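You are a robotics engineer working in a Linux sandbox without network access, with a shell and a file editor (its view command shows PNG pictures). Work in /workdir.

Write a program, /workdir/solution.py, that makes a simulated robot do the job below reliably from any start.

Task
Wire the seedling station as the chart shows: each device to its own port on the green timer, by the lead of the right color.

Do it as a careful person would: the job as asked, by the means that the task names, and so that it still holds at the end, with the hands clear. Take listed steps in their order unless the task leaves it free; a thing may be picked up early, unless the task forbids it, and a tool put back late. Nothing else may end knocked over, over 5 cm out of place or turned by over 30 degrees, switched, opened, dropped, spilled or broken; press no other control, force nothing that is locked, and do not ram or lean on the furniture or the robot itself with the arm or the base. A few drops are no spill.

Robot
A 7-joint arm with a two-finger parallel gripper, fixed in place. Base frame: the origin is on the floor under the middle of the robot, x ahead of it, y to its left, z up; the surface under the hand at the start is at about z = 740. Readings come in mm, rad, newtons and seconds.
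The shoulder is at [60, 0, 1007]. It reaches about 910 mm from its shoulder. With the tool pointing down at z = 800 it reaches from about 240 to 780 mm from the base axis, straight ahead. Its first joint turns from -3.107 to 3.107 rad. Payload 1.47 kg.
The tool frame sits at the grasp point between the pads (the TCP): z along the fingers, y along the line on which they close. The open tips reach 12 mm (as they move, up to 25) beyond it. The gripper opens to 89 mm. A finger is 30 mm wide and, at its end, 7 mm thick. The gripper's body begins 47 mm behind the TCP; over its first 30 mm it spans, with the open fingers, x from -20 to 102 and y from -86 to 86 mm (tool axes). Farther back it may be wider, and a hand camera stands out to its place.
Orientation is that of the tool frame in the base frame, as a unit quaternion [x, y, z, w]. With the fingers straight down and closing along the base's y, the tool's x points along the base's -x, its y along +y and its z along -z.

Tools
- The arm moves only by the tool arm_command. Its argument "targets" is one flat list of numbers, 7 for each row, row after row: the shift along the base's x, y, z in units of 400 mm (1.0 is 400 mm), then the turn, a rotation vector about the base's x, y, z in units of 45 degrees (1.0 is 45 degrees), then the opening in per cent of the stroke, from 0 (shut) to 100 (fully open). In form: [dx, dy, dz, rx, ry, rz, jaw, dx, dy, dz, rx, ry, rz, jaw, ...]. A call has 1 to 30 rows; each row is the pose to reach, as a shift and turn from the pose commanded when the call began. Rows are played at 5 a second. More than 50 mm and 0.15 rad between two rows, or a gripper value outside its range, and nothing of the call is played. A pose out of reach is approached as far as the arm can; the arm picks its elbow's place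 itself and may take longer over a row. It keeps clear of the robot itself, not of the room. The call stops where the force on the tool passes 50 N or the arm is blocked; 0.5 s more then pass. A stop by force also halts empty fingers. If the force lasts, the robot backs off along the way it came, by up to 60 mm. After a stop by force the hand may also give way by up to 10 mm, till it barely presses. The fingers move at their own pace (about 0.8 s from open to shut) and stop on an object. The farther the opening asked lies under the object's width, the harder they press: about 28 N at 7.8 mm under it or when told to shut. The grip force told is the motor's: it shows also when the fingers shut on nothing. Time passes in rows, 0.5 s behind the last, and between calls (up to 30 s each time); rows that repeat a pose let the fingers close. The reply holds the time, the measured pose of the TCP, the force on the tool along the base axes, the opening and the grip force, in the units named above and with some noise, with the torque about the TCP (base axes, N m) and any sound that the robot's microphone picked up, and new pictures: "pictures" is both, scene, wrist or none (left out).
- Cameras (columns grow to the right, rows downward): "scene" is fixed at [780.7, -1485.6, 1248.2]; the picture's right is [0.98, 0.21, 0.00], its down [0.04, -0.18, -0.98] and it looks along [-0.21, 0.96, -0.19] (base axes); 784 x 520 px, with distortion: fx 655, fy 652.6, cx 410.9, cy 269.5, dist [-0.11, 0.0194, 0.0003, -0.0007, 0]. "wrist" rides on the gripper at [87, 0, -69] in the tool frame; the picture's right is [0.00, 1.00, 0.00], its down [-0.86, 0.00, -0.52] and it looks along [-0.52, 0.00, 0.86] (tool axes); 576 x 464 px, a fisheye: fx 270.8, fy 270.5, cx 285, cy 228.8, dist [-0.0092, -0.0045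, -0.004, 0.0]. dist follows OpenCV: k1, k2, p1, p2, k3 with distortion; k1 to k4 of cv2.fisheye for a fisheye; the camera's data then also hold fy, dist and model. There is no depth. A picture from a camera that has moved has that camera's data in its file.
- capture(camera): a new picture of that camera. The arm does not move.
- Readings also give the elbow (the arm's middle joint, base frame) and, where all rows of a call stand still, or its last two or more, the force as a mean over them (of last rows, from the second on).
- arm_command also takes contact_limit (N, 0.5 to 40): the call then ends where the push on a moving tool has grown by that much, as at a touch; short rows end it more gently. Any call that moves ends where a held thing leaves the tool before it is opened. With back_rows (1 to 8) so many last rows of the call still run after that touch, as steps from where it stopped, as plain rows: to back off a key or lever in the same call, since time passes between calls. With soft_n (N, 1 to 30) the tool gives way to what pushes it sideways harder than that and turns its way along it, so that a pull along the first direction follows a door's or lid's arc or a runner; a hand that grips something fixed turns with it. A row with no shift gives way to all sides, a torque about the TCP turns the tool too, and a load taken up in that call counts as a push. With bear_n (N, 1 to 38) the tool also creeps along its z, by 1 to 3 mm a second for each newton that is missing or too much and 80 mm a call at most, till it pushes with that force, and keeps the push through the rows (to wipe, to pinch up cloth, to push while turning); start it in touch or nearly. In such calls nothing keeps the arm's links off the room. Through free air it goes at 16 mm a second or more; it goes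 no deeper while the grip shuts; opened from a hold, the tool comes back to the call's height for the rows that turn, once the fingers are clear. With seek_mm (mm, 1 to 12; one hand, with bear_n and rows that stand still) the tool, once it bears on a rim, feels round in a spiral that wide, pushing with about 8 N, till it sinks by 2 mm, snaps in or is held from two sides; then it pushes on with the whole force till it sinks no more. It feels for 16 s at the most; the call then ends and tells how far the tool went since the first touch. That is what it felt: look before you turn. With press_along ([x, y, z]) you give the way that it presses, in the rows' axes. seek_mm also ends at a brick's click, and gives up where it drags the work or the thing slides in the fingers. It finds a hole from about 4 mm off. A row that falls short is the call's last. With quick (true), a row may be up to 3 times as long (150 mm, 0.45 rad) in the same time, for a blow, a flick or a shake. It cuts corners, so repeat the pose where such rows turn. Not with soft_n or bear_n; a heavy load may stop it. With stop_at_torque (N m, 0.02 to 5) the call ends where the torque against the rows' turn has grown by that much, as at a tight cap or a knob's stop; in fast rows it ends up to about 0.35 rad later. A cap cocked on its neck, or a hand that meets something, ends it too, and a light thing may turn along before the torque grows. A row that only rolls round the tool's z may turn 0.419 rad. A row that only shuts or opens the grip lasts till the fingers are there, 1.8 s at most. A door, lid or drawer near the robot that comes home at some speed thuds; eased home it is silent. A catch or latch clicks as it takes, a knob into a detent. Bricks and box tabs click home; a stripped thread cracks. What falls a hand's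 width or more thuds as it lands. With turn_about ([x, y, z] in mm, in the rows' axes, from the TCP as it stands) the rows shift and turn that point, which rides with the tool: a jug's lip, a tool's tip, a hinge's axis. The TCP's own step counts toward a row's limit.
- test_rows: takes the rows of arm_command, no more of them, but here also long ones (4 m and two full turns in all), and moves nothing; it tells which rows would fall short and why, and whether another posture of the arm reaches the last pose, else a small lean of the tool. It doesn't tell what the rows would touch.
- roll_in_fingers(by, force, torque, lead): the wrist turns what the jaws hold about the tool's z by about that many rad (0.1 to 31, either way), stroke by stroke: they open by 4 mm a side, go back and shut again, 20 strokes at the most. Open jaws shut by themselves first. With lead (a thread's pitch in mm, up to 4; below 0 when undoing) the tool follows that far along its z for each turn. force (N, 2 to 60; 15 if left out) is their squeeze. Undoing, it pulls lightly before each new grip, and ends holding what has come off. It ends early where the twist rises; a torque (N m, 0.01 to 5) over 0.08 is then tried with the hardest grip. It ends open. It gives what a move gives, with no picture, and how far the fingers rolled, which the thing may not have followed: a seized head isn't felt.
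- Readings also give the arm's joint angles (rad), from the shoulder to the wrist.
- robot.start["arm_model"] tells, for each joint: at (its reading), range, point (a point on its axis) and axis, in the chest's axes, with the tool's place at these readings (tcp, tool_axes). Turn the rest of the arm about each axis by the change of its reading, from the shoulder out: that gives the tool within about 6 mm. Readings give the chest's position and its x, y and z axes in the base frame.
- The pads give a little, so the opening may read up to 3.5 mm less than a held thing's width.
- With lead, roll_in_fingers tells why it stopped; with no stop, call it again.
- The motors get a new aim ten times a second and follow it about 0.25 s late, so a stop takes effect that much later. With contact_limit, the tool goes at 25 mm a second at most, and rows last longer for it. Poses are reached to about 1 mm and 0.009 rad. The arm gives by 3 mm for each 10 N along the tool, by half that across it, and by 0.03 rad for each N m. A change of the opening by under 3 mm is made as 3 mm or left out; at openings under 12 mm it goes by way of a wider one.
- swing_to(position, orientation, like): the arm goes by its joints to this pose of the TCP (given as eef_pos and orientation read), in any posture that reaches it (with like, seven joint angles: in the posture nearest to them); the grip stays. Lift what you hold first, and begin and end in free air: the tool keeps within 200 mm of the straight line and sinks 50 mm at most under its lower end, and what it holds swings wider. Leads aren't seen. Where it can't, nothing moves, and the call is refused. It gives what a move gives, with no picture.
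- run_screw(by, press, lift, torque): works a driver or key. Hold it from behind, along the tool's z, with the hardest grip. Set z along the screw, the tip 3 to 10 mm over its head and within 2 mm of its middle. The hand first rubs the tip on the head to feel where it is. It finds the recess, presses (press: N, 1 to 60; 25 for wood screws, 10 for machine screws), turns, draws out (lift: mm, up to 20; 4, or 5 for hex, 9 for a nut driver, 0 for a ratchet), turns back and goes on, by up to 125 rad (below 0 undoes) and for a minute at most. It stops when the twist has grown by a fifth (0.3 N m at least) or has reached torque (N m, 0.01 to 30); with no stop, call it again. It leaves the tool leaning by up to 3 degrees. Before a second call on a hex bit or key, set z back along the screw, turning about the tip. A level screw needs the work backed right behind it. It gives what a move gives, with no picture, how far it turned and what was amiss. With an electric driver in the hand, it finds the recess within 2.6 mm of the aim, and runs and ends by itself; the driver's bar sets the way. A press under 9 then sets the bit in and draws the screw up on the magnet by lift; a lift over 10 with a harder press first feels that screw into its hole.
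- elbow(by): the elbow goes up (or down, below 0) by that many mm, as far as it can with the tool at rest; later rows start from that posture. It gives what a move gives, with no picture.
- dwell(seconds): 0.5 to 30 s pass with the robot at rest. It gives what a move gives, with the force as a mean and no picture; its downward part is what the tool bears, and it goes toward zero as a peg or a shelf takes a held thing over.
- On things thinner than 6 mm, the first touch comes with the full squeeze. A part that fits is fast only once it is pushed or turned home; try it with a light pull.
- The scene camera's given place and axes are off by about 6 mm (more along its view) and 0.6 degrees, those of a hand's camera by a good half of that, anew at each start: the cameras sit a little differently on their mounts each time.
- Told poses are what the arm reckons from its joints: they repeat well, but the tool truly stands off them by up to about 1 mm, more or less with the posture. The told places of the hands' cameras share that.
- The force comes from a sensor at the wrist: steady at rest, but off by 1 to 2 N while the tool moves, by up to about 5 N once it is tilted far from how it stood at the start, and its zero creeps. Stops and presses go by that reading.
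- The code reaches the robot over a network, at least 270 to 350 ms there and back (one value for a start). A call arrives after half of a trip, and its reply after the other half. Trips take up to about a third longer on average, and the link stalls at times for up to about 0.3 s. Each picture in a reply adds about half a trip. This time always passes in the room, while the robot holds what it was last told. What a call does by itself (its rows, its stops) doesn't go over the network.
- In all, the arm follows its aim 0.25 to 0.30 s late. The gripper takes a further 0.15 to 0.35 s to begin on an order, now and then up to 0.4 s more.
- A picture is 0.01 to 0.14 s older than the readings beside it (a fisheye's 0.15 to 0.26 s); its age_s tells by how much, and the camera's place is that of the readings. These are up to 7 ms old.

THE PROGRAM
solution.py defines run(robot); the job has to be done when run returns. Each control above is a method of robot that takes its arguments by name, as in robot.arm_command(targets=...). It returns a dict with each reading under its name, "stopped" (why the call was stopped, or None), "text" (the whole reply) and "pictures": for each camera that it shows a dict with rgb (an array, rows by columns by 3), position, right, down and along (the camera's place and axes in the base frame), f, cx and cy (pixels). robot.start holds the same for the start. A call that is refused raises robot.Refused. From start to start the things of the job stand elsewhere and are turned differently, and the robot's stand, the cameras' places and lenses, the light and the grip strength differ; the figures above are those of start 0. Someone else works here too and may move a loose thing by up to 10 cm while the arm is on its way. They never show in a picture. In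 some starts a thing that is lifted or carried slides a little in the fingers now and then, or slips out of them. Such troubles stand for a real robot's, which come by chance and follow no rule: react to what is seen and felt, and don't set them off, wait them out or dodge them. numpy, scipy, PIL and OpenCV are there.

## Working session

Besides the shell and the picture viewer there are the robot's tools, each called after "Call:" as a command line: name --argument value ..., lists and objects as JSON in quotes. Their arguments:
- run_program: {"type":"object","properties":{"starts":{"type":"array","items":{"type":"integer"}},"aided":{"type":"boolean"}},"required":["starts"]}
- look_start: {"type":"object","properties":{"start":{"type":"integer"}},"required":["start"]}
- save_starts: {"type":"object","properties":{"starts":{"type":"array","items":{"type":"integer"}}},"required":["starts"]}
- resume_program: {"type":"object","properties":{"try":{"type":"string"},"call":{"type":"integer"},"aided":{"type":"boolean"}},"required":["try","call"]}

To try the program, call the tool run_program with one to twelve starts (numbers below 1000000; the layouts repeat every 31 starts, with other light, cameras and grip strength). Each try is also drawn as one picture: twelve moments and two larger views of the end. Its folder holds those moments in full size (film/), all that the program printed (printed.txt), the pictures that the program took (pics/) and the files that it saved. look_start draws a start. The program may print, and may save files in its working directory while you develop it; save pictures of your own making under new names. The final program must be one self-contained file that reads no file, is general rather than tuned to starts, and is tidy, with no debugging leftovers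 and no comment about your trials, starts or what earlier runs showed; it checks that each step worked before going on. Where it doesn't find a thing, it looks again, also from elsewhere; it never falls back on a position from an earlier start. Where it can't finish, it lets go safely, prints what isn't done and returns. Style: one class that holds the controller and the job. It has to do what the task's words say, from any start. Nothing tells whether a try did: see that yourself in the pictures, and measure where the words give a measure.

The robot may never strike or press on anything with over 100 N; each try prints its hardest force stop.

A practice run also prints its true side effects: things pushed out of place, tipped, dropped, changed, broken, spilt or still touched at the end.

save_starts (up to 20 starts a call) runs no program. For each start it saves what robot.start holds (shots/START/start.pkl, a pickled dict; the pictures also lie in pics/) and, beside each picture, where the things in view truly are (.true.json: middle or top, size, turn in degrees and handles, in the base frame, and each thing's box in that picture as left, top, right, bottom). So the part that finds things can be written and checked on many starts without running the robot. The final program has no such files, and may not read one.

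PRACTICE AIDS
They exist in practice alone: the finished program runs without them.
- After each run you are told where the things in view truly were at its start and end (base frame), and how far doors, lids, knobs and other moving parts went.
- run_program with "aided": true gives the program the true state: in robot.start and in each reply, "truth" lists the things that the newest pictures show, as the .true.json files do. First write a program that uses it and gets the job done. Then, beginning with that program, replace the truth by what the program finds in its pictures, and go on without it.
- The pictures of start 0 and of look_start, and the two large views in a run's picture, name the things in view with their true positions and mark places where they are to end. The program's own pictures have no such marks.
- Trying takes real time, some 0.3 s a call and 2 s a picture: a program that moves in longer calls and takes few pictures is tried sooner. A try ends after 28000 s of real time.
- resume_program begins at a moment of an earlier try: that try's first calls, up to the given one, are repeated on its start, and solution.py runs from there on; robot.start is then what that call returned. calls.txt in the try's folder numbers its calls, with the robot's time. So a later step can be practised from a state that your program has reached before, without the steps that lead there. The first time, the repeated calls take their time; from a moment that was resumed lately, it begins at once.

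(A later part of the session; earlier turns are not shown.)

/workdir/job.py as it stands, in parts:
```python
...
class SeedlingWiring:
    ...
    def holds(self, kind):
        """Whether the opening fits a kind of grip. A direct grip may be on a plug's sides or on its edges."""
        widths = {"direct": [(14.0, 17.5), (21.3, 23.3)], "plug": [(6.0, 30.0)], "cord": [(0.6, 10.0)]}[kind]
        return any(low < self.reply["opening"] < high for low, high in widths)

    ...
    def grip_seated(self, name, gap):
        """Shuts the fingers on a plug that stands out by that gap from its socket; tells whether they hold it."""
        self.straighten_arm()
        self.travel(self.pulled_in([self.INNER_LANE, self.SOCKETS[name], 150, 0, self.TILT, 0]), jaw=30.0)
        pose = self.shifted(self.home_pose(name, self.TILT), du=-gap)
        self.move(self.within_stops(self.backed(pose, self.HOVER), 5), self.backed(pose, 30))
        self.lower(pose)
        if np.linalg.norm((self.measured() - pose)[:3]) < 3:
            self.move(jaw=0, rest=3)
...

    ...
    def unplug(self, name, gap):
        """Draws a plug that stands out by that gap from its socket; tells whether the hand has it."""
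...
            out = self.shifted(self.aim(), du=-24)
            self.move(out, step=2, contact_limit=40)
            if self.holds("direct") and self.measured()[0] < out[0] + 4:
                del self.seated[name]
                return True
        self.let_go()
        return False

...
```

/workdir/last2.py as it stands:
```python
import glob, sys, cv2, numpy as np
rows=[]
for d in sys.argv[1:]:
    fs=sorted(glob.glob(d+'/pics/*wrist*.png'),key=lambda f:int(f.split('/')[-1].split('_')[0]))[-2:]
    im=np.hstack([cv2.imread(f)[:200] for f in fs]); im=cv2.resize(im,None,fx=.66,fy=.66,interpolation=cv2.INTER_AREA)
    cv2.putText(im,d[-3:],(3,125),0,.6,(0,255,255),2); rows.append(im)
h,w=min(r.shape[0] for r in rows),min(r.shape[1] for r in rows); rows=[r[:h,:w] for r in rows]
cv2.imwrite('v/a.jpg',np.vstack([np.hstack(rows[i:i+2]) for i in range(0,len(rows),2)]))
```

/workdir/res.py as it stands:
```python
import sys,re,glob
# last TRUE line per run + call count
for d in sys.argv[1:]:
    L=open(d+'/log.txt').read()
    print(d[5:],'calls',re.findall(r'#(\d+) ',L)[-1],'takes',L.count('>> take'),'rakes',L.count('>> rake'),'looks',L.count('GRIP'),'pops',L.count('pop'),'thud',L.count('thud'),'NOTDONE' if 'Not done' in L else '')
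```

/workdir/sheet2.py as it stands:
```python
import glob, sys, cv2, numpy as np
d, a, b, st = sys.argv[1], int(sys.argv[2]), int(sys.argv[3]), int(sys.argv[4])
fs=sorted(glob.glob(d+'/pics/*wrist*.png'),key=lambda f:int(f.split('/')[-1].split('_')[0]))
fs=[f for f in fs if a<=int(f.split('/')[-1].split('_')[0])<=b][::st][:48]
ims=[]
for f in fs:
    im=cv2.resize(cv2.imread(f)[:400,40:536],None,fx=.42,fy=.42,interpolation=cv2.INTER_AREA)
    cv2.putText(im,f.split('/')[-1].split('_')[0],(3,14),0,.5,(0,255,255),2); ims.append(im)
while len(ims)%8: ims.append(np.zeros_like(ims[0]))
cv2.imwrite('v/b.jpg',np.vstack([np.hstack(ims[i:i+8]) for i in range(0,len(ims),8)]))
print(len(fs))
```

Call:
run_program --starts '[809,402,634,520]' --aided true

```text
start 809: the program ran to its end; ended at 929 s after 344 calls; force stops 0; side effects: none; picture: runs/047_start809/film.png
truly, at the start (base frame, mm): red lead middle [628.0, 85.0, 743.0]; red plug middle [716.0, 216.0, 748.0], turned -73.0 degrees; red plug middle [730.0, 170.0, 748.0], turned -73.0 degrees; yellow lead middle [218.0, 594.0, 743.0]; yellow plug middle [304.0, 669.0, 748.0], turned -61.0 degrees; yellow plug middle [327.0, 627.0, 748.0], turned -61.0 degrees; blue lead middle [698.0, 20.0, 743.0]; blue plug middle [767.0, 112.0, 748.0], turned -49.0 degrees; blue plug middle [798.0, 75.0, 748.0], turned -49.0 degrees; white lead middle [83.0, 522.0, 742.0]; white plug middle [115.0, 672.0, 748.0], turned -21.0 degrees; white plug middle [160.0, 655.0, 748.0], turned -21.0 degrees
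truly, at the end (base frame, mm): red lead middle [316.0, 310.0, 763.0]; red plug middle [252.0, 488.0, 780.0], turned -45.0 degrees; red plug middle [475.0, 266.0, 780.0], turned -46.0 degrees; yellow lead middle [288.0, 330.0, 760.0]; yellow plug middle [401.0, 339.0, 780.0], turned -46.0 degrees; yellow plug middle [309.0, 432.0, 780.0], turned -44.0 degrees; blue lead middle [418.0, 189.0, 758.0]; blue plug middle [530.0, 210.0, 780.0], turned -46.0 degrees; blue plug middle [437.0, 302.0, 779.0], turned -45.0 degrees; white lead middle [387.0, 200.0, 758.0]; white plug middle [587.0, 153.0, 779.0], turned -46.0 degrees; white plug middle [365.0, 376.0, 780.0], turned -45.0 degrees

start 402: the program ran to its end; ended at 823 s after 304 calls; force stops 0; side effects: none; picture: runs/047_start402/film.png
truly, at the start (base frame, mm): red lead middle [696.0, 42.0, 742.0]; red plug middle [738.0, 191.0, 748.0], turned -25.0 degrees; red plug middle [782.0, 170.0, 748.0], turned -25.0 degrees; yellow lead middle [249.0, 647.0, 743.0]; yellow plug middle [321.0, 737.0, 748.0], turned -51.0 degrees; yellow plug middle [351.0, 699.0, 748.0], turned -51.0 degrees; blue lead middle [749.0, -56.0, 743.0]; blue plug middle [749.0, 59.0, 748.0], turned -12.0 degrees; blue plug middle [796.0, 48.0, 748.0], turned -12.0 degrees; white lead middle [55.0, 709.0, 742.0]; white plug middle [195.0, 772.0, 748.0], turned -75.0 degrees; white plug middle [208.0, 726.0, 748.0], turned -75.0 degrees
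truly, at the end (base frame, mm): red lead middle [348.0, 350.0, 762.0]; red plug middle [288.0, 523.0, 780.0], turned -44.0 degrees; red plug middle [510.0, 301.0, 780.0], turned -46.0 degrees; yellow lead middle [324.0, 355.0, 757.0]; yellow plug middle [436.0, 374.0, 780.0], turned -44.0 degrees; yellow plug middle [344.0, 467.0, 780.0], turned -44.0 degrees; blue lead middle [453.0, 224.0, 760.0]; blue plug middle [566.0, 245.0, 780.0], turned -45.0 degrees; blue plug middle [473.0, 337.0, 780.0], turned -44.0 degrees; white lead middle [423.0, 238.0, 759.0]; white plug middle [623.0, 189.0, 780.0], turned -45.0 degrees; white plug middle [400.0, 411.0, 780.0], turned -45.0 degrees

start 634: the program ran to its end; ended at 912 s after 350 calls; force stops 0; side effects: none; picture: runs/047_start634/film.png
truly, at the start (base frame, mm): red lead middle [654.0, 35.0, 742.0]; red plug middle [765.0, 148.0, 748.0], turned -71.0 degrees; red plug middle [781.0, 103.0, 748.0], turned -71.0 degrees; yellow lead middle [220.0, 536.0, 743.0]; yellow plug middle [282.0, 632.0, 748.0], turned -45.0 degrees; yellow plug middle [316.0, 598.0, 748.0], turned -45.0 degrees; blue lead middle [746.0, -99.0, 743.0]; blue plug middle [797.0, 3.0, 748.0], turned -39.0 degrees; blue plug middle [834.0, -27.0, 748.0], turned -39.0 degrees; white lead middle [102.0, 491.0, 742.0]; white plug middle [175.0, 627.0, 748.0], turned -37.0 degrees; white plug middle [213.0, 598.0, 748.0], turned -37.0 degrees
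truly, at the end (base frame, mm): red lead middle [326.0, 270.0, 758.0]; red plug middle [510.0, 231.0, 780.0], turned -45.0 degrees; red plug middle [287.0, 453.0, 780.0], turned -44.0 degrees; yellow lead middle [325.0, 288.0, 759.0]; yellow plug middle [436.0, 304.0, 780.0], turned -46.0 degrees; yellow plug middle [344.0, 397.0, 780.0], turned -45.0 degrees; blue lead middle [454.0, 154.0, 760.0]; blue plug middle [566.0, 175.0, 780.0], turned -45.0 degrees; blue plug middle [473.0, 267.0, 780.0], turned -45.0 degrees; white lead middle [436.0, 156.0, 760.0]; white plug middle [622.0, 118.0, 780.0], turned -45.0 degrees; white plug middle [400.0, 341.0, 780.0], turned -45.0 degrees

start 520: the program ran to its end; ended at 973 s after 352 calls; force stops 0; side effects: none; picture: runs/047_start520/film.png
truly, at the start (base frame, mm): red lead middle [457.0, -238.0, 742.0]; red plug middle [611.0, -241.0, 748.0], turned -100.0 degrees; red plug middle [603.0, -288.0, 748.0], turned -100.0 degrees; yellow lead middle [496.0, 395.0, 742.0]; yellow plug middle [600.0, 420.0, 748.0], turned -75.0 degrees; yellow plug middle [612.0, 374.0, 748.0], turned -75.0 degrees; blue lead middle [564.0, -356.0, 743.0]; blue plug middle [678.0, -351.0, 748.0], turned -100.0 degrees; blue plug middle [670.0, -399.0, 748.0], turned -100.0 degrees; white lead middle [470.0, 586.0, 742.0]; white plug middle [611.0, 525.0, 748.0], turned -122.0 degrees; white plug middle [585.0, 485.0, 748.0], turned -122.0 degrees
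truly, at the end (base frame, mm): red lead middle [399.0, 149.0, 764.0]; red plug middle [472.0, 316.0, 780.0], turned -89.0 degrees; red plug middle [472.0, 3.0, 779.0], turned -92.0 degrees; yellow lead middle [396.0, 158.0, 762.0]; yellow plug middle [473.0, 236.0, 779.0], turned -88.0 degrees; yellow plug middle [474.0, 106.0, 780.0], turned -89.0 degrees; blue lead middle [379.0, -10.0, 762.0]; blue plug middle [473.0, -77.0, 780.0], turned -91.0 degrees; blue plug middle [473.0, 54.0, 780.0], turned -90.0 degrees; white lead middle [367.0, 21.0, 759.0]; white plug middle [473.0, -157.0, 780.0], turned -91.0 degrees; white plug middle [474.0, 158.0, 780.0], turned -90.0 degrees
```

```bash
cd /workdir; cp solution_v13.py solution.py; python res.py runs/047*; for d in runs/047*; do echo "== $d"; grep -E "^<< (inspect|reseat|unplug|insert|hoist|free|lay|grip_anew|feel_for|measure_gaps|push_home)" $d/log.txt | sed 's/np.float[0-9]*//g; s/<< //' | tr '\n' ';' | cut -c1-1500; echo; grep snap $d/log.txt | sed 's/.*at=//; s/F=.*//' | tr '\n' ' '; echo; awk '/>> feel_for/{c=1} c{print} /<< feel_for/{c=0}' $d/log.txt | cut -c1-120 | head -30; done
```

```text
047_start402 calls 304 takes 8 rakes 0 looks 16 pops 0 thud 0 
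047_start520 calls 352 takes 11 rakes 0 looks 22 pops 0 thud 0 
047_start634 calls 350 takes 11 rakes 0 looks 22 pops 0 thud 0 
047_start809 calls 344 takes 10 rakes 0 looks 20 pops 0 thud 0 
== runs/047_start402
push_home True;insert True;push_home True;insert True;push_home True;insert True;push_home True;insert True;push_home True;insert True;push_home True;insert True;push_home True;insert True;push_home True;insert True;measure_gaps {'grow lamp': (-1.0791035), 'timer LAMP': (inf), 'timer HEAT': (0.59210825), 'heat mat': (-3.170796), 'soil probe': (0.9558096), 'timer PROBE': (0.49711847), 'timer FAN': (-0.49711847), 'fan': (inf)};feel_for True;feel_for True;inspect True;

[-19.3, 155.7, 41.9, 0.0, 14.8, 0.0]  [-24.3, 25.4, 41.2, 0.3, 14.8, -2.0]  [-22.3, -78.4, 41.6, -0.2, 15.0, 0.1]  [-20.5, 235.9, 41.3, 0.1, 14.8, 14.0]  [-24.7, -157.2, 43.0, -0.0, 14.6, 0.1]  [-26.2, -25.5, 41.6, 0.0, 15.0, -5.9]  [-21.9, 77.5, 43.3, 0.1, 19.9, 0.4]  [-20.4, -237.1, 41.7, -0.1, 14.8, -0.3]  
>> feel_for
  #289 arm_ t=769.3 at=[-69.4, 26.5, 150.4, -0.0, 15.2, -0.0] F=[-0.1, 0.0, 0.5] w=30.0 q137=-0.8,1.7,-2.5  
  #290 arm_ t=770.8 at=[-29.1, 27.3, 68.5, 0.1, 14.8, -2.1] F=[0.1, -0.1, 0.3] w=30.0 q137=-0.4,1.3,-2.4  
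  #291 arm_ t=773.3 at=[-21.0, 25.4, 39.8, -0.2, 15.3, -1.9] F=[-0.4, -0.4, 0.0] w=30.0 q137=-0.4,1.2,-2.3  
  #292 arm_ t=775.5 at=[-21.1, 27.1, 40.2, 0.1, 15.3, -1.8] F=[-0.3, 1.4, 0.5] w=16.0 q137=-0.4,1.2,-2.3  
  #293 arm_ t=777.2 at=[-20.6, 25.3, 40.5, -0.4, 15.3, -1.9] F=[-0.4, 0.5, 0.7] w=30.0 q137=-0.4,1.2,-2.3  
  #294 arm_ t=786.0 at=[-74.1, 32.6, 232.4, -14.9, 0.1, 0.2] F=[1.0, -0.0, -0.5] w=30.0 q137=-0.6,1.7,-2.4  
<< feel_for True
>> feel_for
  #295 arm_ t=789.6 at=[-119.1, 32.4, 280.1, -30.1, -0.0, -0.2] F=[0.8, -0.0, -0.6] w=30.0 q137=-0.9,2.0,-2.2  
  #296 swin t=793.5 at=[-119.2, 32.3, 280.5, -30.0, 0.2, -0.1] F=[0.5, -0.1, -0.7] w=30.0 q137=1.0,-0.2,-2.6  
  #297 arm_ t=800.4 at=[-86.0, -147.4, 192.3, 109.9, 9.9, -0.1] F=[1.1, 0.4, -0.7] w=30.0 q137=0.7,-0.4,0.7  
  #298 arm_ t=804.5 at=[-69.6, -236.2, 150.3, -0.1, 15.2, -0.1] F=[0.1, -0.3, 0.6] w=30.0 q137=0.8,-0.5,2.3  
  #299 arm_ t=806.0 at=[-29.5, -236.8, 69.0, 0.1, 14.8, 0.1] F=[-0.0, -1.0, 0.6] w=30.0 q137=0.7,-0.5,2.2  
  #300 arm_ t=808.5 at=[-20.9, -236.4, 40.9, 0.1, 14.8, 0.0] F=[-0.0, -0.1, 0.4] w=30.0 q137=0.7,-0.4,2.2  
  #301 arm_ t=810.6 at=[-21.1, -236.9, 41.2, -0.1, 14.8, -0.1] F=[-0.3, -1.0, 0.6] w=16.0 q137=0.7,-0.4,2.2  
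  #302 arm_ t=812.4 at=[-20.9, -236.3, 40.6, -0.1, 14.8, -0.1] F=[-0.5, -0.8, 0.7] w=30.0 q137=0.7,-0.4,2.2  
  #303 arm_ t=821.3 at=[-71.9, -235.4, 233.5, 0.2, 0.3, 0.0] F=[0.6, 0.3, -0.6] w=30.0 q137=0.8,-0.6,2.5  
<< feel_for True
== runs/047_start520
push_home True;insert True;push_home True;insert True;push_home True;insert True;push_home True;insert True;push_home True;insert True;push_home True;insert True;push_home True;insert True;push_home True;insert True;measure_gaps {'grow lamp': (0.21945834), 'timer LAMP': (inf), 'timer HEAT': (0.4685948), 'heat mat': (1.1960366), 'soil probe': (-0.2445097), 'timer PROBE': (-0.75523186), 'timer FAN': (-0.21945858), 'fan': (inf)};feel_for True;feel_for True;inspect True;

[-22.7, 157.0, 41.9, 0.2, 15.2, 0.1]  [-23.7, 27.6, 42.6, 0.1, 15.2, 7.9]  [-24.4, -77.2, 41.6, 0.1, 14.8, 2.0]  [-21.5, 237.8, 40.4, -0.0, 14.9, 20.2]  [-23.0, -157.5, 41.6, 0.2, 15.2, -0.2]  [-23.3, -26.7, 41.1, -0.0, 14.8, 0.1]  [-24.0, 77.1, 41.5, -0.0, 14.6, 0.0]  [-20.6, -237.1, 41.5, 0.0, 15.0, -12.0]  
>> feel_for
  #339 arm_ t=927.3 at=[-69.8, 26.1, 149.7, 0.1, 15.2, 0.1] F=[0.3, 0.2, -0.9] w=30.0 q137=0.2,0.1,-2.8  
  #340 arm_ t=928.7 at=[-28.4, 27.1, 69.8, 0.0, 14.7, 0.2] F=[0.3, 0.4, -1.3] w=30.0 q137=0.1,0.1,-2.7  
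  #341 arm_ t=931.2 at=[-21.1, 25.0, 39.9, -0.5, 15.1, -0.2] F=[-0.0, 0.5, -1.0] w=30.0 q137=0.1,0.1,-2.6  
  #342 arm_ t=933.0 at=[-21.3, 25.4, 39.9, -0.4, 15.1, -0.1] F=[-0.5, 1.0, -0.4] w=17.2 q137=0.1,0.1,-2.6  
  #343 arm_ t=934.7 at=[-21.4, 25.4, 39.1, -0.4, 15.1, -0.1] F=[-0.2, 0.5, -0.6] w=29.7 q137=0.1,0.1,-2.6  
  #344 arm_ t=943.6 at=[-73.5, 25.8, 233.9, -0.1, 0.2, -0.2] F=[0.5, 0.4, -1.0] w=29.7 q137=0.2,0.1,-2.9  
<< feel_for True
>> feel_for
  #345 arm_ t=950.5 at=[-70.8, -135.3, 182.5, 139.6, 8.9, -0.0] F=[1.2, -0.2, -1.4] w=29.7 q137=-0.5,0.3,0.4  
  #346 arm_ t=955.2 at=[-70.7, -235.8, 149.2, -0.0, 15.2, 0.0] F=[0.2, 0.4, -1.3] w=29.7 q137=-0.9,0.5,2.3  
  #347 arm_ t=956.6 at=[-27.9, -236.5, 70.0, 0.1, 15.1, 0.1] F=[0.4, 0.1, -1.1] w=29.7 q137=-1.0,0.6,2.4  
  #348 arm_ t=959.1 at=[-21.2, -236.9, 39.8, 0.1, 15.2, 0.0] F=[0.2, 0.4, -0.8] w=29.7 q137=-1.0,0.6,2.5  
  #349 arm_ t=961.1 at=[-21.8, -236.0, 40.0, 0.1, 15.2, -0.1] F=[-1.3, 1.3, 0.6] w=15.8 q137=-1.0,0.6,2.5  
  #350 arm_ t=962.8 at=[-21.6, -236.6, 39.1, -0.4, 15.2, -0.1] F=[-0.6, 0.5, -0.7] w=30.0 q137=-0.9,0.6,2.6  
  #351 arm_ t=971.7 at=[-74.4, -236.5, 233.7, -0.3, -0.3, -0.2] F=[0.1, 0.5, -1.1] w=30.0 q137=-1.1,0.6,2.6  
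<< feel_for True
== runs/047_start634
push_home True;insert True;push_home True;insert True;push_home True;insert True;push_home True;insert True;push_home True;insert True;push_home True;insert True;push_home True;insert True;push_home True;insert True;measure_gaps {'grow lamp': (-1.4336964), 'timer LAMP': (inf), 'timer HEAT': (1.0774418), 'heat mat': (0.98336947), 'soil probe': (-0.6031567), 'timer PROBE': (-1.3100322), 'timer FAN': (0.6031567), 'fan': (inf)};feel_for True;feel_for True;inspect True;

[-22.8, 156.9, 41.1, 0.3, 14.9, -0.2]  [-22.5, 26.3, 41.7, -0.2, 14.7, -6.0]  [-22.5, -77.8, 42.0, 0.1, 14.9, 0.2]  [-22.6, 236.5, 41.8, -0.1, 15.3, 12.2]  [-21.5, -157.2, 42.4, 0.1, 14.7, -0.0]  [-22.0, -25.9, 41.4, -0.2, 14.9, -7.8]  [-21.5, 77.8, 41.6, -0.1, 14.8, -2.1]  [-22.9, -237.1, 41.9, 0.1, 15.4, -0.1]  
>> feel_for
  #337 elbo t=868.0 at=[-117.9, -206.3, 109.8, 179.9, 0.0, 0.0] F=[-0.1, 0.2, 0.1] w=30.1 q137=1.0,-0.8,-0.8  out of rea
  #338 arm_ t=874.5 at=[-69.5, 26.7, 150.4, 0.0, 15.0, -0.1] F=[-0.1, -0.3, 0.3] w=30.1 q137=1.0,-0.3,3.1  
  #339 arm_ t=875.9 at=[-29.6, 25.6, 68.3, 0.0, 14.8, 0.1] F=[-0.3, -0.1, 0.3] w=30.1 q137=1.0,-0.3,2.9  
  #340 arm_ t=878.4 at=[-20.5, 26.1, 40.3, 0.0, 15.0, -0.1] F=[-0.2, -0.1, 0.5] w=30.1 q137=1.0,-0.3,2.8  
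  #341 arm_ t=880.5 at=[-20.6, 26.5, 40.6, 0.2, 15.0, -0.0] F=[-0.5, 0.2, 1.0] w=16.4 q137=1.0,-0.3,2.8  
  #342 arm_ t=882.1 at=[-20.7, 26.2, 40.5, 0.2, 15.0, -0.0] F=[-0.3, 0.0, 0.5] w=30.4 q137=1.0,-0.3,2.8  
  #343 arm_ t=890.9 at=[-72.4, 25.8, 233.0, 8.0, 0.4, 0.3] F=[-0.0, -0.1, 0.2] w=30.4 q137=1.0,-0.3,2.9  
<< feel_for True
>> feel_for
  #344 arm_ t=893.4 at=[-70.5, -237.0, 149.9, -0.1, 14.8, -0.1] F=[-0.2, -0.1, 0.4] w=30.4 q137=0.7,-0.7,2.2  
  #345 arm_ t=894.9 at=[-28.2, -235.8, 69.5, -0.1, 14.8, -0.1] F=[-0.2, -0.1, 0.2] w=30.4 q137=0.7,-0.5,2.0  
  #346 arm_ t=897.4 at=[-21.3, -236.6, 39.6, -0.1, 15.2, 0.2] F=[-0.1, -0.3, 0.4] w=30.4 q137=0.6,-0.5,2.0  
  #347 arm_ t=899.2 at=[-21.4, -236.8, 39.6, -0.0, 15.3, 0.3] F=[-0.1, -0.3, 0.4] w=16.1 q137=0.6,-0.5,2.0  
  #348 arm_ t=900.9 at=[-21.4, -236.8, 39.7, -0.1, 15.2, 0.2] F=[-0.1, -0.3, 0.4] w=30.1 q137=0.6,-0.5,2.0  
  #349 arm_ t=909.7 at=[-74.3, -237.1, 232.6, -0.3, -0.2, -0.2] F=[0.1, -0.1, 0.2] w=30.1 q137=0.8,-0.7,2.4  
<< feel_for True
== runs/047_start809
push_home True;insert True;push_home True;insert True;push_home True;insert True;push_home True;insert True;push_home True;insert True;push_home True;insert True;push_home True;insert True;push_home True;insert True;measure_gaps {'grow lamp': (-0.29608703), 'timer LAMP': (inf), 'timer HEAT': (-0.20796657), 'heat mat': (-0.6862991), 'soil probe': (0.3717382), 'timer PROBE': (0.63927245), 'timer FAN': (0.20796657), 'fan': (inf)};feel_for True;feel_for True;inspect True;

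[-18.9, 158.5, 42.5, -0.0, 15.0, -0.0]  [-25.5, 27.5, 42.2, 0.1, 15.0, -2.0]  [-23.5, -76.9, 46.8, 0.0, 14.7, 0.3]  [-21.6, 237.6, 41.8, 0.1, 14.9, 0.0]  [-22.1, -156.6, 42.6, -0.1, 15.4, -0.0]  [-21.9, -25.5, 41.7, 0.1, 14.9, -5.7]  [-22.7, 77.4, 41.2, -0.1, 14.9, 0.3]  [-21.4, -235.2, 41.0, -0.3, 15.0, -17.8]  
>> feel_for
  #328 elbo t=866.2 at=[-117.7, -206.8, 109.7, -179.9, -0.4, 0.2] F=[0.8, 0.6, 0.3] w=30.0 q137=-0.9,1.2,-0.4  out of re
  #329 arm_ t=874.1 at=[-120.9, -206.8, 280.8, 180.0, 0.0, 0.1] F=[0.8, 0.6, 0.1] w=30.0 q137=-0.9,1.0,-0.8  
  #330 swin t=876.5 at=[-120.7, -206.7, 280.5, -179.9, 0.1, -0.1] F=[1.1, 0.5, 0.5] w=30.0 q137=0.2,0.0,-0.6  
  #331 arm_ t=882.6 at=[-70.5, 25.7, 149.5, 0.0, 14.8, 0.2] F=[0.5, 0.5, 0.0] w=30.0 q137=1.0,-0.3,-3.1  
  #332 arm_ t=884.1 at=[-27.9, 27.6, 69.7, -0.0, 15.2, -2.1] F=[1.1, 1.0, 0.3] w=30.0 q137=1.0,-0.2,-3.1  
  #333 arm_ t=886.7 at=[-21.3, 26.3, 39.9, -0.0, 15.2, -2.1] F=[1.1, 0.5, 0.2] w=30.0 q137=0.9,-0.1,-3.1  
  #334 arm_ t=888.8 at=[-21.4, 25.7, 40.2, -0.2, 15.2, -2.1] F=[0.8, -0.5, 0.4] w=15.9 q137=0.9,-0.1,-3.1  
  #335 arm_ t=890.4 at=[-21.1, 26.7, 40.1, -0.2, 15.2, -2.1] F=[0.8, -0.2, 0.3] w=30.0 q137=0.9,-0.1,-3.1  
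  #336 arm_ t=899.4 at=[-73.5, 33.5, 233.2, -13.6, 0.0, 0.1] F=[1.1, 0.7, -0.1] w=30.0 q137=0.9,-0.1,-2.9  
<< feel_for True
>> feel_for
  #337 arm_ t=906.3 at=[-71.2, -139.0, 179.7, 125.0, 9.6, 0.0] F=[0.8, 0.7, 0.0] w=30.0 q137=0.5,-0.1,0.5  
  #338 arm_ t=910.7 at=[-70.2, -236.3, 150.0, -0.0, 14.6, -0.1] F=[0.8, 0.8, 0.2] w=30.0 q137=0.5,-0.3,2.4  
  #339 arm_ t=912.3 at=[-28.6, -236.7, 69.8, 0.1, 15.2, -0.2] F=[0.7, 0.6, 0.3] w=30.0 q137=0.5,-0.3,2.2  
  #340 arm_ t=914.8 at=[-21.3, -236.4, 39.0, 0.2, 15.3, 0.2] F=[0.7, 0.4, 0.3] w=30.0 q137=0.5,-0.2,2.2  
  #341 arm_ t=916.8 at=[-21.7, -236.2, 40.4, 0.1, 14.9, 0.4] F=[-0.1, 1.0, 1.8] w=16.7 q137=0.5,-0.2,2.2  
  #342 arm_ t=918.4 at=[-21.7, -236.6, 39.0, 0.1, 14.9, 0.4] F=[0.5, 0.7, 1.0] w=30.5 q137=0.5,-0.2,2.2  
  #343 arm_ t=927.4 at=[-72.8, -238.3, 234.4, 0.1, 0.1, -0.3] F=[0.8, 0.6, 0.4] w=30.5 q137=0.6,-0.4,2.6  
<< feel_for True
```

```bash
cd /workdir; python - <<'EOF'
def sub(f,a,b):
    s=open(f).read(); assert s.count(a)==1,(f,a); open(f,'w').write(s.replace(a,b))
H='parts/60_handling.py'
sub(H,'return self.jaw == 0 and self.holds("direct")','return self.jaw == 0 and self.holds("plug")')
sub(H,'        if self.grip_seated(name, gap):\n','        if self.grip_seated(name, gap) and self.holds("direct"):\n')
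EOF
bash build.sh; python -c "import job"; awk 'length>120' job.py; cp job.py solution_v14.py; rm -rf parts_v14; cp -r parts parts_v14; cp job.py solution.py; diff solution_v13.py solution.py; grep -nE "open\(|truth|pickle|import " solution.py
```

```text
11c11
< from itertools import product
---
> from itertools import cycle, product
29a30
>     PLAY = 2.5           # how far a plug that is home may seem to stand out
1197c1198,1199
<         a little; if the pin jams in the hole, the hand tilts it about the pin's tip.
---
>         a little, or tries to either side if its height is right; if the pin jams in the hole, the hand tilts it
>         about the pin's tip. Where it goes in corrects the station's place.
1199c1201
<         rim = np.inf
---
>         rim, side, sides = np.inf, 0.0, cycle((2.0, -2.0, 0.0))
1201c1203
<             home = self.home_pose(name, tilt, drop)
---
>             home = self.shifted(self.home_pose(name, tilt, drop), dv=side)
1207a1210,1211
>                 miss = np.clip(side + push.place[1] - home[1], -4, 4)
>                 self.station[:2] += 0.4 * miss * self.heading(self.station[2] + 90)
1213a1218
>                 side = next(sides) if abs(push.height) < 2 else side
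1248,1249c1253,1254
<     def unplug(self, name, gap):
<         """Draws a plug that stands out by that gap from its socket; tells whether the hand has it."""
---
>     def grip_seated(self, name, gap):
>         """Shuts the fingers on a plug that stands out by that gap from its socket; tells whether they hold it."""
1257,1259c1262,1275
<         if self.jaw == 0 and self.holds("direct"):
<             self.move(self.shifted(self.aim(), du=-24), step=2, contact_limit=40)
<             if self.holds("direct") and self.measured()[0] < pose[0] - 20:
---
>         return self.jaw == 0 and self.holds("plug")
> 
>     def feel_for(self, name):
>         """Whether the fingers find a plug in a socket."""
>         found = self.grip_seated(name, 0.0)
>         self.let_go()
>         return found
> 
>     def unplug(self, name, gap):
>         """Draws a plug that stands out by that gap from its socket; tells whether the hand has it."""
>         if self.grip_seated(name, gap) and self.holds("direct"):
>             out = self.shifted(self.aim(), du=-24)
>             self.move(out, step=2, contact_limit=40)
>             if self.holds("direct") and self.measured()[0] < out[0] + 4:
1343,1345c1359,1361
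<     def inspect(self):
<         """Looks down on each plug that was put in. Forgets those that are gone, and reseats those not home."""
<         gaps = dict.fromkeys(self.seated, np.inf)
---
>     def measure_gaps(self):
>         """Looks down on the plugs that were put in: how much farther each stands out than most, inf if unseen."""
>         gaps, usual = dict.fromkeys(self.seated, np.inf), 0.0
1348c1364
<             names = [name for name in gaps if gaps[name] > 2.5 and abs(self.SOCKETS[name] - v) < 110]
---
>             names = [name for name in gaps if gaps[name] - usual > self.PLAY and abs(self.SOCKETS[name] - v) < 110]
1353c1369,1378
<         faults = {name: self.seated[name] for name in gaps if gaps[name] > 2.5 or self.pinched[name]}
---
>                 usual = np.clip(np.median([gap for gap in gaps.values() if gap < np.inf] or [0]), -4, 4)
>         return {name: gap - usual for name, gap in gaps.items()}
> 
>     def inspect(self):
>         """Feels for the plugs that don't show, and reseats those that aren't home; tells whether all were in."""
>         gaps = self.measure_gaps()
>         for name in gaps:
>             if gaps[name] == np.inf and self.feel_for(name):
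>                 gaps[name] = 0.0
>         faults = {name: self.seated[name] for name in gaps if gaps[name] > self.PLAY or self.pinched[name]}
9:from contextlib import suppress
10:from functools import lru_cache
11:from itertools import cycle, product
12:from types import SimpleNamespace
14:import cv2
15:import numpy as np
16:from scipy import ndimage
17:from scipy.optimize import least_squares, minimize
18:from scipy.sparse.csgraph import dijkstra
19:from scipy.spatial.distance import cdist
20:from scipy.spatial.transform import Rotation
```

Call:
run_program --starts '[820,821,822,823,824,825,826,827,828,830,833,834]' --aided false

```text
start 820: the program ran to its end; ended at 854 s after 320 calls; force stops 0; side effects: none; picture: runs/048_start820/film.png
truly, at the start (base frame, mm): red lead middle [654.0, 35.0, 742.0]; red plug middle [765.0, 148.0, 748.0], turned -71.0 degrees; red plug middle [781.0, 103.0, 748.0], turned -71.0 degrees; yellow lead middle [220.0, 536.0, 743.0]; yellow plug middle [282.0, 632.0, 748.0], turned -45.0 degrees; yellow plug middle [316.0, 598.0, 748.0], turned -45.0 degrees; blue lead middle [746.0, -99.0, 743.0]; blue plug middle [797.0, 3.0, 748.0], turned -39.0 degrees; blue plug middle [834.0, -27.0, 748.0], turned -39.0 degrees; white lead middle [102.0, 491.0, 742.0]; white plug middle [175.0, 627.0, 748.0], turned -37.0 degrees; white plug middle [213.0, 598.0, 748.0], turned -37.0 degrees
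truly, at the end (base frame, mm): red lead middle [323.0, 267.0, 757.0]; red plug middle [509.0, 230.0, 780.0], turned -46.0 degrees; red plug middle [287.0, 453.0, 780.0], turned -45.0 degrees; yellow lead middle [325.0, 288.0, 759.0]; yellow plug middle [437.0, 304.0, 780.0], turned -45.0 degrees; yellow plug middle [343.0, 395.0, 780.0], turned -44.0 degrees; blue lead middle [453.0, 154.0, 760.0]; blue plug middle [565.0, 174.0, 780.0], turned -46.0 degrees; blue plug middle [473.0, 267.0, 780.0], turned -45.0 degrees; white lead middle [439.0, 156.0, 761.0]; white plug middle [623.0, 118.0, 780.0], turned -45.0 degrees; white plug middle [400.0, 341.0, 780.0], turned -45.0 degrees

start 821: the program ran to its end; ended at 815 s after 319 calls; force stops 0; side effects: none; picture: runs/048_start821/film.png
truly, at the start (base frame, mm): red lead middle [621.0, -63.0, 742.0]; red plug middle [700.0, 69.0, 748.0], turned -40.0 degrees; red plug middle [737.0, 39.0, 748.0], turned -40.0 degrees; yellow lead middle [247.0, 575.0, 743.0]; yellow plug middle [330.0, 654.0, 748.0], turned -59.0 degrees; yellow plug middle [355.0, 613.0, 748.0], turned -59.0 degrees; blue lead middle [803.0, -60.0, 743.0]; blue plug middle [846.0, 46.0, 748.0], turned -34.0 degrees; blue plug middle [886.0, 19.0, 748.0], turned -34.0 degrees; white lead middle [59.0, 558.0, 742.0]; white plug middle [179.0, 654.0, 748.0], turned -60.0 degrees; white plug middle [203.0, 613.0, 748.0], turned -60.0 degrees
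truly, at the end (base frame, mm): red lead middle [324.0, 265.0, 757.0]; red plug middle [510.0, 231.0, 780.0], turned -45.0 degrees; red plug middle [287.0, 453.0, 780.0], turned -44.0 degrees; yellow lead middle [323.0, 283.0, 757.0]; yellow plug middle [436.0, 303.0, 779.0], turned -46.0 degrees; yellow plug middle [344.0, 396.0, 780.0], turned -44.0 degrees; blue lead middle [453.0, 155.0, 760.0]; blue plug middle [565.0, 174.0, 780.0], turned -46.0 degrees; blue plug middle [473.0, 267.0, 780.0], turned -45.0 degrees; white lead middle [438.0, 156.0, 760.0]; white plug middle [623.0, 118.0, 779.0], turned -45.0 degrees; white plug middle [400.0, 340.0, 779.0], turned -45.0 degrees

start 822: the program ran to its end; ended at 1278 s after 456 calls; force stops 1, the hardest at 50 N; side effects: none; picture: runs/048_start822/film.png
truly, at the start (base frame, mm): red lead middle [611.0, 234.0, 820.0]; red plug middle [687.0, 269.0, 748.0], turned -72.0 degrees; red plug middle [702.0, 224.0, 748.0], turned -72.0 degrees; yellow lead middle [164.0, 568.0, 743.0]; yellow plug middle [207.0, 671.0, 748.0], turned -28.0 degrees; yellow plug middle [249.0, 648.0, 748.0], turned -28.0 degrees; blue lead middle [726.0, 178.0, 743.0]; blue plug middle [834.0, 214.0, 748.0], turned -84.0 degrees; blue plug middle [839.0, 166.0, 748.0], turned -84.0 degrees; white lead middle [60.0, 697.0, 742.0]; white plug middle [174.0, 800.0, 748.0], turned -57.0 degrees; white plug middle [200.0, 760.0, 748.0], turned -57.0 degrees
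truly, at the end (base frame, mm): red lead middle [248.0, 334.0, 768.0]; red plug middle [216.0, 524.0, 780.0], turned 60.0 degrees; red plug middle [439.0, 301.0, 779.0], turned -45.0 degrees; yellow lead middle [301.0, 395.0, 758.0]; yellow plug middle [273.0, 467.0, 780.0], turned -44.0 degrees; yellow plug middle [366.0, 374.0, 781.0], turned -45.0 degrees; blue lead middle [382.0, 225.0, 759.0]; blue plug middle [494.0, 245.0, 780.0], turned -46.0 degrees; blue plug middle [402.0, 337.0, 780.0], turned -44.0 degrees; white lead middle [366.0, 227.0, 760.0]; white plug middle [552.0, 189.0, 780.0], turned -45.0 degrees; white plug middle [329.0, 411.0, 780.0], turned -45.0 degrees

start 823: the program ran to its end; ended at 932 s after 372 calls; force stops 0; side effects: none; picture: runs/048_start823/film.png
truly, at the start (base frame, mm): red lead middle [423.0, -445.0, 742.0]; red plug middle [573.0, -403.0, 748.0], turned -93.0 degrees; red plug middle [571.0, -451.0, 748.0], turned -93.0 degrees; yellow lead middle [475.0, 181.0, 744.0]; yellow plug middle [576.0, 223.0, 748.0], turned -71.0 degrees; yellow plug middle [592.0, 177.0, 748.0], turned -71.0 degrees; blue lead middle [323.0, -530.0, 743.0]; blue plug middle [431.0, -568.0, 748.0], turned -121.0 degrees; blue plug middle [406.0, -609.0, 748.0], turned -121.0 degrees; white lead middle [343.0, 277.0, 742.0]; white plug middle [472.0, 359.0, 748.0], turned -67.0 degrees; white plug middle [492.0, 315.0, 748.0], turned -67.0 degrees
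truly, at the end (base frame, mm): red lead middle [318.0, -43.0, 760.0]; red plug middle [424.0, -198.0, 780.0], turned -90.0 degrees; red plug middle [424.0, 117.0, 780.0], turned 81.0 degrees; yellow lead middle [331.0, -31.0, 764.0]; yellow plug middle [423.0, 36.0, 780.0], turned -88.0 degrees; yellow plug middle [424.0, -94.0, 780.0], turned 90.0 degrees; blue lead middle [331.0, -213.0, 761.0]; blue plug middle [424.0, -277.0, 780.0], turned -90.0 degrees; blue plug middle [422.0, -146.0, 780.0], turned -90.0 degrees; white lead middle [321.0, -197.0, 763.0]; white plug middle [424.0, -357.0, 780.0], turned -90.0 degrees; white plug middle [424.0, -42.0, 780.0], turned -90.0 degrees

start 824: the program ran to its end; ended at 1720 s after 667 calls; force stops 0; side effects: none; picture: runs/048_start824/film.png
truly, at the start (base frame, mm): red lead middle [592.0, 102.0, 743.0]; red plug middle [670.0, 238.0, 748.0], turned -49.0 degrees; red plug middle [702.0, 202.0, 748.0], turned -49.0 degrees; yellow lead middle [50.0, 565.0, 743.0]; yellow plug middle [150.0, 621.0, 748.0], turned -73.0 degrees; yellow plug middle [164.0, 575.0, 748.0], turned -73.0 degrees; blue lead middle [637.0, 41.0, 743.0]; blue plug middle [716.0, 125.0, 748.0], turned -56.0 degrees; blue plug middle [743.0, 85.0, 748.0], turned -56.0 degrees; white lead middle [-2.0, 739.0, 742.0]; white plug middle [142.0, 793.0, 748.0], turned -78.0 degrees; white plug middle [151.0, 746.0, 748.0], turned -78.0 degrees
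truly, at the end (base frame, mm): red lead middle [273.0, 349.0, 763.0]; red plug middle [439.0, 301.0, 780.0], turned 135.0 degrees; red plug middle [217.0, 524.0, 780.0], turned -45.0 degrees; yellow lead middle [252.0, 353.0, 758.0]; yellow plug middle [365.0, 374.0, 780.0], turned -46.0 degrees; yellow plug middle [273.0, 466.0, 779.0], turned -43.0 degrees; blue lead middle [384.0, 225.0, 759.0]; blue plug middle [495.0, 245.0, 780.0], turned -46.0 degrees; blue plug middle [403.0, 338.0, 780.0], turned -45.0 degrees; white lead middle [350.0, 238.0, 759.0]; white plug middle [551.0, 188.0, 780.0], turned -45.0 degrees; white plug middle [329.0, 411.0, 780.0], turned -45.0 degrees

start 825: the program ran to its end; ended at 1064 s after 403 calls; force stops 0; side effects: none; picture: runs/048_start825/film.png
truly, at the start (base frame, mm): red lead middle [769.0, 168.0, 744.0]; red plug middle [817.0, 313.0, 748.0], turned -58.0 degrees; red plug middle [842.0, 272.0, 748.0], turned -58.0 degrees; yellow lead middle [192.0, 554.0, 744.0]; yellow plug middle [296.0, 598.0, 748.0], turned -79.0 degrees; yellow plug middle [307.0, 556.0, 748.0], turned -83.0 degrees; blue lead middle [763.0, 40.0, 743.0]; blue plug middle [857.0, 105.0, 748.0], turned -68.0 degrees; blue plug middle [875.0, 61.0, 748.0], turned -68.0 degrees; white lead middle [177.0, 627.0, 742.0]; white plug middle [294.0, 727.0, 748.0], turned -58.0 degrees; white plug middle [318.0, 686.0, 748.0], turned -61.0 degrees
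truly, at the end (base frame, mm): red lead middle [406.0, 331.0, 762.0]; red plug middle [580.0, 301.0, 779.0], turned -47.0 degrees; red plug middle [358.0, 524.0, 780.0], turned -45.0 degrees; yellow lead middle [395.0, 356.0, 759.0]; yellow plug middle [507.0, 375.0, 779.0], turned -45.0 degrees; yellow plug middle [414.0, 467.0, 780.0], turned -44.0 degrees; blue lead middle [524.0, 225.0, 759.0]; blue plug middle [636.0, 245.0, 779.0], turned -46.0 degrees; blue plug middle [544.0, 338.0, 779.0], turned -45.0 degrees; white lead middle [509.0, 227.0, 760.0]; white plug middle [693.0, 189.0, 780.0], turned -45.0 degrees; white plug middle [471.0, 411.0, 780.0], turned -45.0 degrees

start 826: the program ran to its end; ended at 1007 s after 372 calls; force stops 0; side effects: none; picture: runs/048_start826/film.png
truly, at the start (base frame, mm): red lead middle [436.0, -395.0, 742.0]; red plug middle [571.0, -319.0, 748.0], turned -76.0 degrees; red plug middle [582.0, -366.0, 748.0], turned -76.0 degrees; yellow lead middle [484.0, 298.0, 744.0]; yellow plug middle [599.0, 277.0, 748.0], turned -119.0 degrees; yellow plug middle [575.0, 235.0, 748.0], turned -120.0 degrees; blue lead middle [381.0, -486.0, 743.0]; blue plug middle [495.0, -491.0, 748.0], turned -105.0 degrees; blue plug middle [483.0, -538.0, 748.0], turned -105.0 degrees; white lead middle [331.0, 334.0, 742.0]; white plug middle [474.0, 389.0, 748.0], turned -78.0 degrees; white plug middle [484.0, 342.0, 748.0], turned -78.0 degrees
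truly, at the end (base frame, mm): red lead middle [327.0, 17.0, 762.0]; red plug middle [424.0, 167.0, 780.0], turned 90.0 degrees; red plug middle [423.0, -148.0, 779.0], turned -92.0 degrees; yellow lead middle [331.0, 24.0, 760.0]; yellow plug middle [424.0, -44.0, 780.0], turned -90.0 degrees; yellow plug middle [424.0, 87.0, 780.0], turned -90.0 degrees; blue lead middle [329.0, -160.0, 760.0]; blue plug middle [423.0, -227.0, 780.0], turned -91.0 degrees; blue plug middle [423.0, -96.0, 780.0], turned -90.0 degrees; white lead middle [320.0, -150.0, 761.0]; white plug middle [424.0, -307.0, 780.0], turned -90.0 degrees; white plug middle [423.0, 8.0, 780.0], turned -90.0 degrees

start 827: the program ran to its end; ended at 815 s after 303 calls; force stops 0; side effects: none; picture: runs/048_start827/film.png
truly, at the start (base frame, mm): red lead middle [612.0, 119.0, 742.0]; red plug middle [742.0, 201.0, 748.0], turned -49.0 degrees; yellow lead middle [115.0, 563.0, 743.0]; yellow plug middle [160.0, 669.0, 748.0], turned -35.0 degrees; yellow plug middle [199.0, 641.0, 748.0], turned -35.0 degrees; blue lead middle [813.0, 138.0, 743.0]; blue plug middle [826.0, 252.0, 748.0], turned -19.0 degrees; blue plug middle [872.0, 236.0, 748.0], turned -19.0 degrees; white lead middle [90.0, 651.0, 742.0]; white plug middle [145.0, 786.0, 748.0], turned -18.0 degrees; white plug middle [191.0, 771.0, 748.0], turned -18.0 degrees
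truly, at the end (base frame, mm): red lead middle [283.0, 353.0, 765.0]; red plug middle [217.0, 524.0, 780.0], turned -45.0 degrees; red plug middle [439.0, 301.0, 780.0], turned -47.0 degrees; yellow lead middle [276.0, 351.0, 763.0]; yellow plug middle [273.0, 466.0, 780.0], turned -43.0 degrees; yellow plug middle [365.0, 374.0, 780.0], turned -46.0 degrees; blue lead middle [381.0, 226.0, 762.0]; blue plug middle [495.0, 245.0, 780.0], turned -46.0 degrees; blue plug middle [403.0, 338.0, 781.0], turned -45.0 degrees; white lead middle [351.0, 235.0, 759.0]; white plug middle [552.0, 189.0, 780.0], turned -45.0 degrees; white plug middle [329.0, 411.0, 780.0], turned -44.0 degrees

start 828: the program ran to its end; ended at 1024 s after 369 calls; force stops 0; side effects: none; picture: runs/048_start828/film.png
truly, at the start (base frame, mm): red lead middle [460.0, -238.0, 743.0]; red plug middle [573.0, -143.0, 748.0], turned -100.0 degrees; red plug middle [565.0, -190.0, 748.0], turned -100.0 degrees; yellow lead middle [463.0, 379.0, 744.0]; yellow plug middle [559.0, 426.0, 748.0], turned -64.0 degrees; yellow plug middle [580.0, 383.0, 748.0], turned -64.0 degrees; blue lead middle [353.0, -336.0, 743.0]; blue plug middle [466.0, -318.0, 748.0], turned -93.0 degrees; blue plug middle [464.0, -366.0, 748.0], turned -93.0 degrees; white lead middle [511.0, 589.0, 742.0]; white plug middle [653.0, 530.0, 748.0], turned -122.0 degrees; white plug middle [628.0, 489.0, 748.0], turned -122.0 degrees; wiring chart middle [768.0, -110.0, 873.0], turned -107.0 degrees
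truly, at the end (base frame, mm): red lead middle [338.0, 143.0, 759.0]; red plug middle [423.0, 2.0, 780.0], turned -91.0 degrees; red plug middle [423.0, 317.0, 780.0], turned -90.0 degrees; yellow lead middle [340.0, 181.0, 758.0]; yellow plug middle [422.0, 236.0, 780.0], turned -88.0 degrees; yellow plug middle [423.0, 106.0, 780.0], turned 89.0 degrees; blue lead middle [329.0, -11.0, 760.0]; blue plug middle [424.0, -77.0, 780.0], turned -90.0 degrees; blue plug middle [424.0, 54.0, 780.0], turned -90.0 degrees; white lead middle [320.0, 3.0, 760.0]; white plug middle [424.0, -157.0, 780.0], turned -90.0 degrees; white plug middle [424.0, 158.0, 780.0], turned -90.0 degrees

start 830: the program ran to its end; ended at 876 s after 335 calls; force stops 0; side effects: none; picture: runs/048_start830/film.png
truly, at the start (base frame, mm): red lead middle [457.0, -238.0, 742.0]; red plug middle [611.0, -241.0, 748.0], turned -100.0 degrees; red plug middle [603.0, -288.0, 748.0], turned -100.0 degrees; yellow lead middle [496.0, 395.0, 742.0]; yellow plug middle [600.0, 420.0, 748.0], turned -75.0 degrees; yellow plug middle [612.0, 374.0, 748.0], turned -75.0 degrees; blue lead middle [563.0, -357.0, 743.0]; blue plug middle [678.0, -351.0, 748.0], turned -100.0 degrees; blue plug middle [670.0, -399.0, 748.0], turned -100.0 degrees; white lead middle [470.0, 586.0, 742.0]; white plug middle [611.0, 525.0, 748.0], turned -122.0 degrees; white plug middle [586.0, 485.0, 748.0], turned -122.0 degrees
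truly, at the end (base frame, mm): red lead middle [400.0, 151.0, 765.0]; red plug middle [474.0, 317.0, 780.0], turned -89.0 degrees; red plug middle [474.0, 2.0, 780.0], turned -90.0 degrees; yellow lead middle [396.0, 161.0, 763.0]; yellow plug middle [474.0, 237.0, 780.0], turned -89.0 degrees; yellow plug middle [473.0, 106.0, 780.0], turned -91.0 degrees; blue lead middle [380.0, -10.0, 762.0]; blue plug middle [474.0, -77.0, 780.0], turned -90.0 degrees; blue plug middle [474.0, 54.0, 780.0], turned -90.0 degrees; white lead middle [366.0, 22.0, 760.0]; white plug middle [472.0, -157.0, 780.0], turned -90.0 degrees; white plug middle [472.0, 158.0, 779.0], turned -91.0 degrees

start 833: the program ran to its end; ended at 1285 s after 500 calls; force stops 0; side effects: none; picture: runs/048_start833/film.png
truly, at the start (base frame, mm): red lead middle [639.0, 78.0, 742.0]; red plug middle [758.0, 169.0, 748.0], turned -52.0 degrees; yellow lead middle [222.0, 607.0, 743.0]; yellow plug middle [313.0, 677.0, 748.0], turned -64.0 degrees; yellow plug middle [333.0, 634.0, 748.0], turned -64.0 degrees; blue lead middle [793.0, -42.0, 743.0]; blue plug middle [790.0, 72.0, 748.0], turned -11.0 degrees; blue plug middle [838.0, 63.0, 748.0], turned -11.0 degrees; white lead middle [86.0, 597.0, 742.0]; white plug middle [191.0, 709.0, 748.0], turned -34.0 degrees
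truly, at the end (base frame, mm): red lead middle [310.0, 312.0, 761.0]; red plug middle [252.0, 488.0, 780.0], turned -45.0 degrees; red plug middle [475.0, 266.0, 780.0], turned -46.0 degrees; yellow lead middle [284.0, 330.0, 758.0]; yellow plug middle [401.0, 339.0, 780.0], turned -46.0 degrees; yellow plug middle [309.0, 432.0, 780.0], turned -45.0 degrees; blue lead middle [416.0, 190.0, 759.0]; blue plug middle [530.0, 210.0, 780.0], turned -46.0 degrees; blue plug middle [438.0, 302.0, 780.0], turned -45.0 degrees; white lead middle [387.0, 206.0, 758.0]; white plug middle [587.0, 154.0, 780.0], turned -45.0 degrees; white plug middle [364.0, 376.0, 780.0], turned -45.0 degrees

start 834: the program ran to its end; ended at 902 s after 350 calls; force stops 0; side effects: none; picture: runs/048_start834/film.png
truly, at the start (base frame, mm): red lead middle [491.0, -243.0, 742.0]; yellow lead middle [415.0, 475.0, 743.0]; yellow plug middle [527.0, 453.0, 748.0], turned -113.0 degrees; yellow plug middle [508.0, 409.0, 748.0], turned -113.0 degrees; blue lead middle [564.0, -389.0, 743.0]; white lead middle [523.0, 472.0, 747.0]; white plug middle [664.0, 536.0, 748.0], turned -78.0 degrees; white plug middle [674.0, 489.0, 748.0], turned -78.0 degrees
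truly, at the end (base frame, mm): red lead middle [373.0, 159.0, 757.0]; red plug middle [473.0, 2.0, 779.0], turned -91.0 degrees; red plug middle [474.0, 317.0, 780.0], turned -89.0 degrees; yellow lead middle [384.0, 167.0, 754.0]; yellow plug middle [474.0, 106.0, 780.0], turned -90.0 degrees; yellow plug middle [473.0, 236.0, 780.0], turned -89.0 degrees; blue lead middle [379.0, -11.0, 758.0]; blue plug middle [473.0, -77.0, 779.0], turned -91.0 degrees; blue plug middle [474.0, 54.0, 780.0], turned -90.0 degrees; white lead middle [385.0, 36.0, 763.0]; white plug middle [474.0, -157.0, 780.0], turned -90.0 degrees; white plug middle [474.0, 158.0, 780.0], turned -90.0 degrees
```

```bash
cd /workdir; for d in runs/048*; do echo "== $d"; cat $d/printed.txt; done; python last2.py runs/048*; grep -v "arm_command$" runs/048_start822/calls.txt | head -30; ls runs/048_start822/film; python sheet2.py runs/048_start822 0 2000 1
```

```text
== runs/048_start820
== runs/048_start821
== runs/048_start822
== runs/048_start823
== runs/048_start824
== runs/048_start825
== runs/048_start826
== runs/048_start827
== runs/048_start828
== runs/048_start830
== runs/048_start833
== runs/048_start834
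11 47.5 s elbow
54 164.2 s elbow
64 189.4 s elbow
66 194.5 s elbow
68 197.4 s elbow
70 199.6 s elbow
102 255.1 s elbow
105 262.0 s elbow
108 273.8 s elbow
117 309.4 s elbow
135 371.7 s elbow
137 376.7 s elbow
139 381.8 s elbow
141 386.4 s elbow
143 388.6 s elbow
159 420.1 s elbow
163 430.1 s elbow
166 440.9 s elbow
168 445.1 s elbow
170 448.8 s elbow
178 479.2 s elbow
180 482.6 s elbow
193 527.6 s elbow
198 547.3 s elbow
202 560.0 s elbow
210 586.9 s elbow
212 592.8 s elbow
214 602.0 s elbow
216 611.1 s elbow
218 619.4 s elbow
00_0s.png
01_51s.png
02_90s.png
03_144s.png
04_216s.png
05_307s.png
06_386s.png
07_537s.png
08_742s.png
09_925s.png
10_1097s.png
11_1278s.png
48
```

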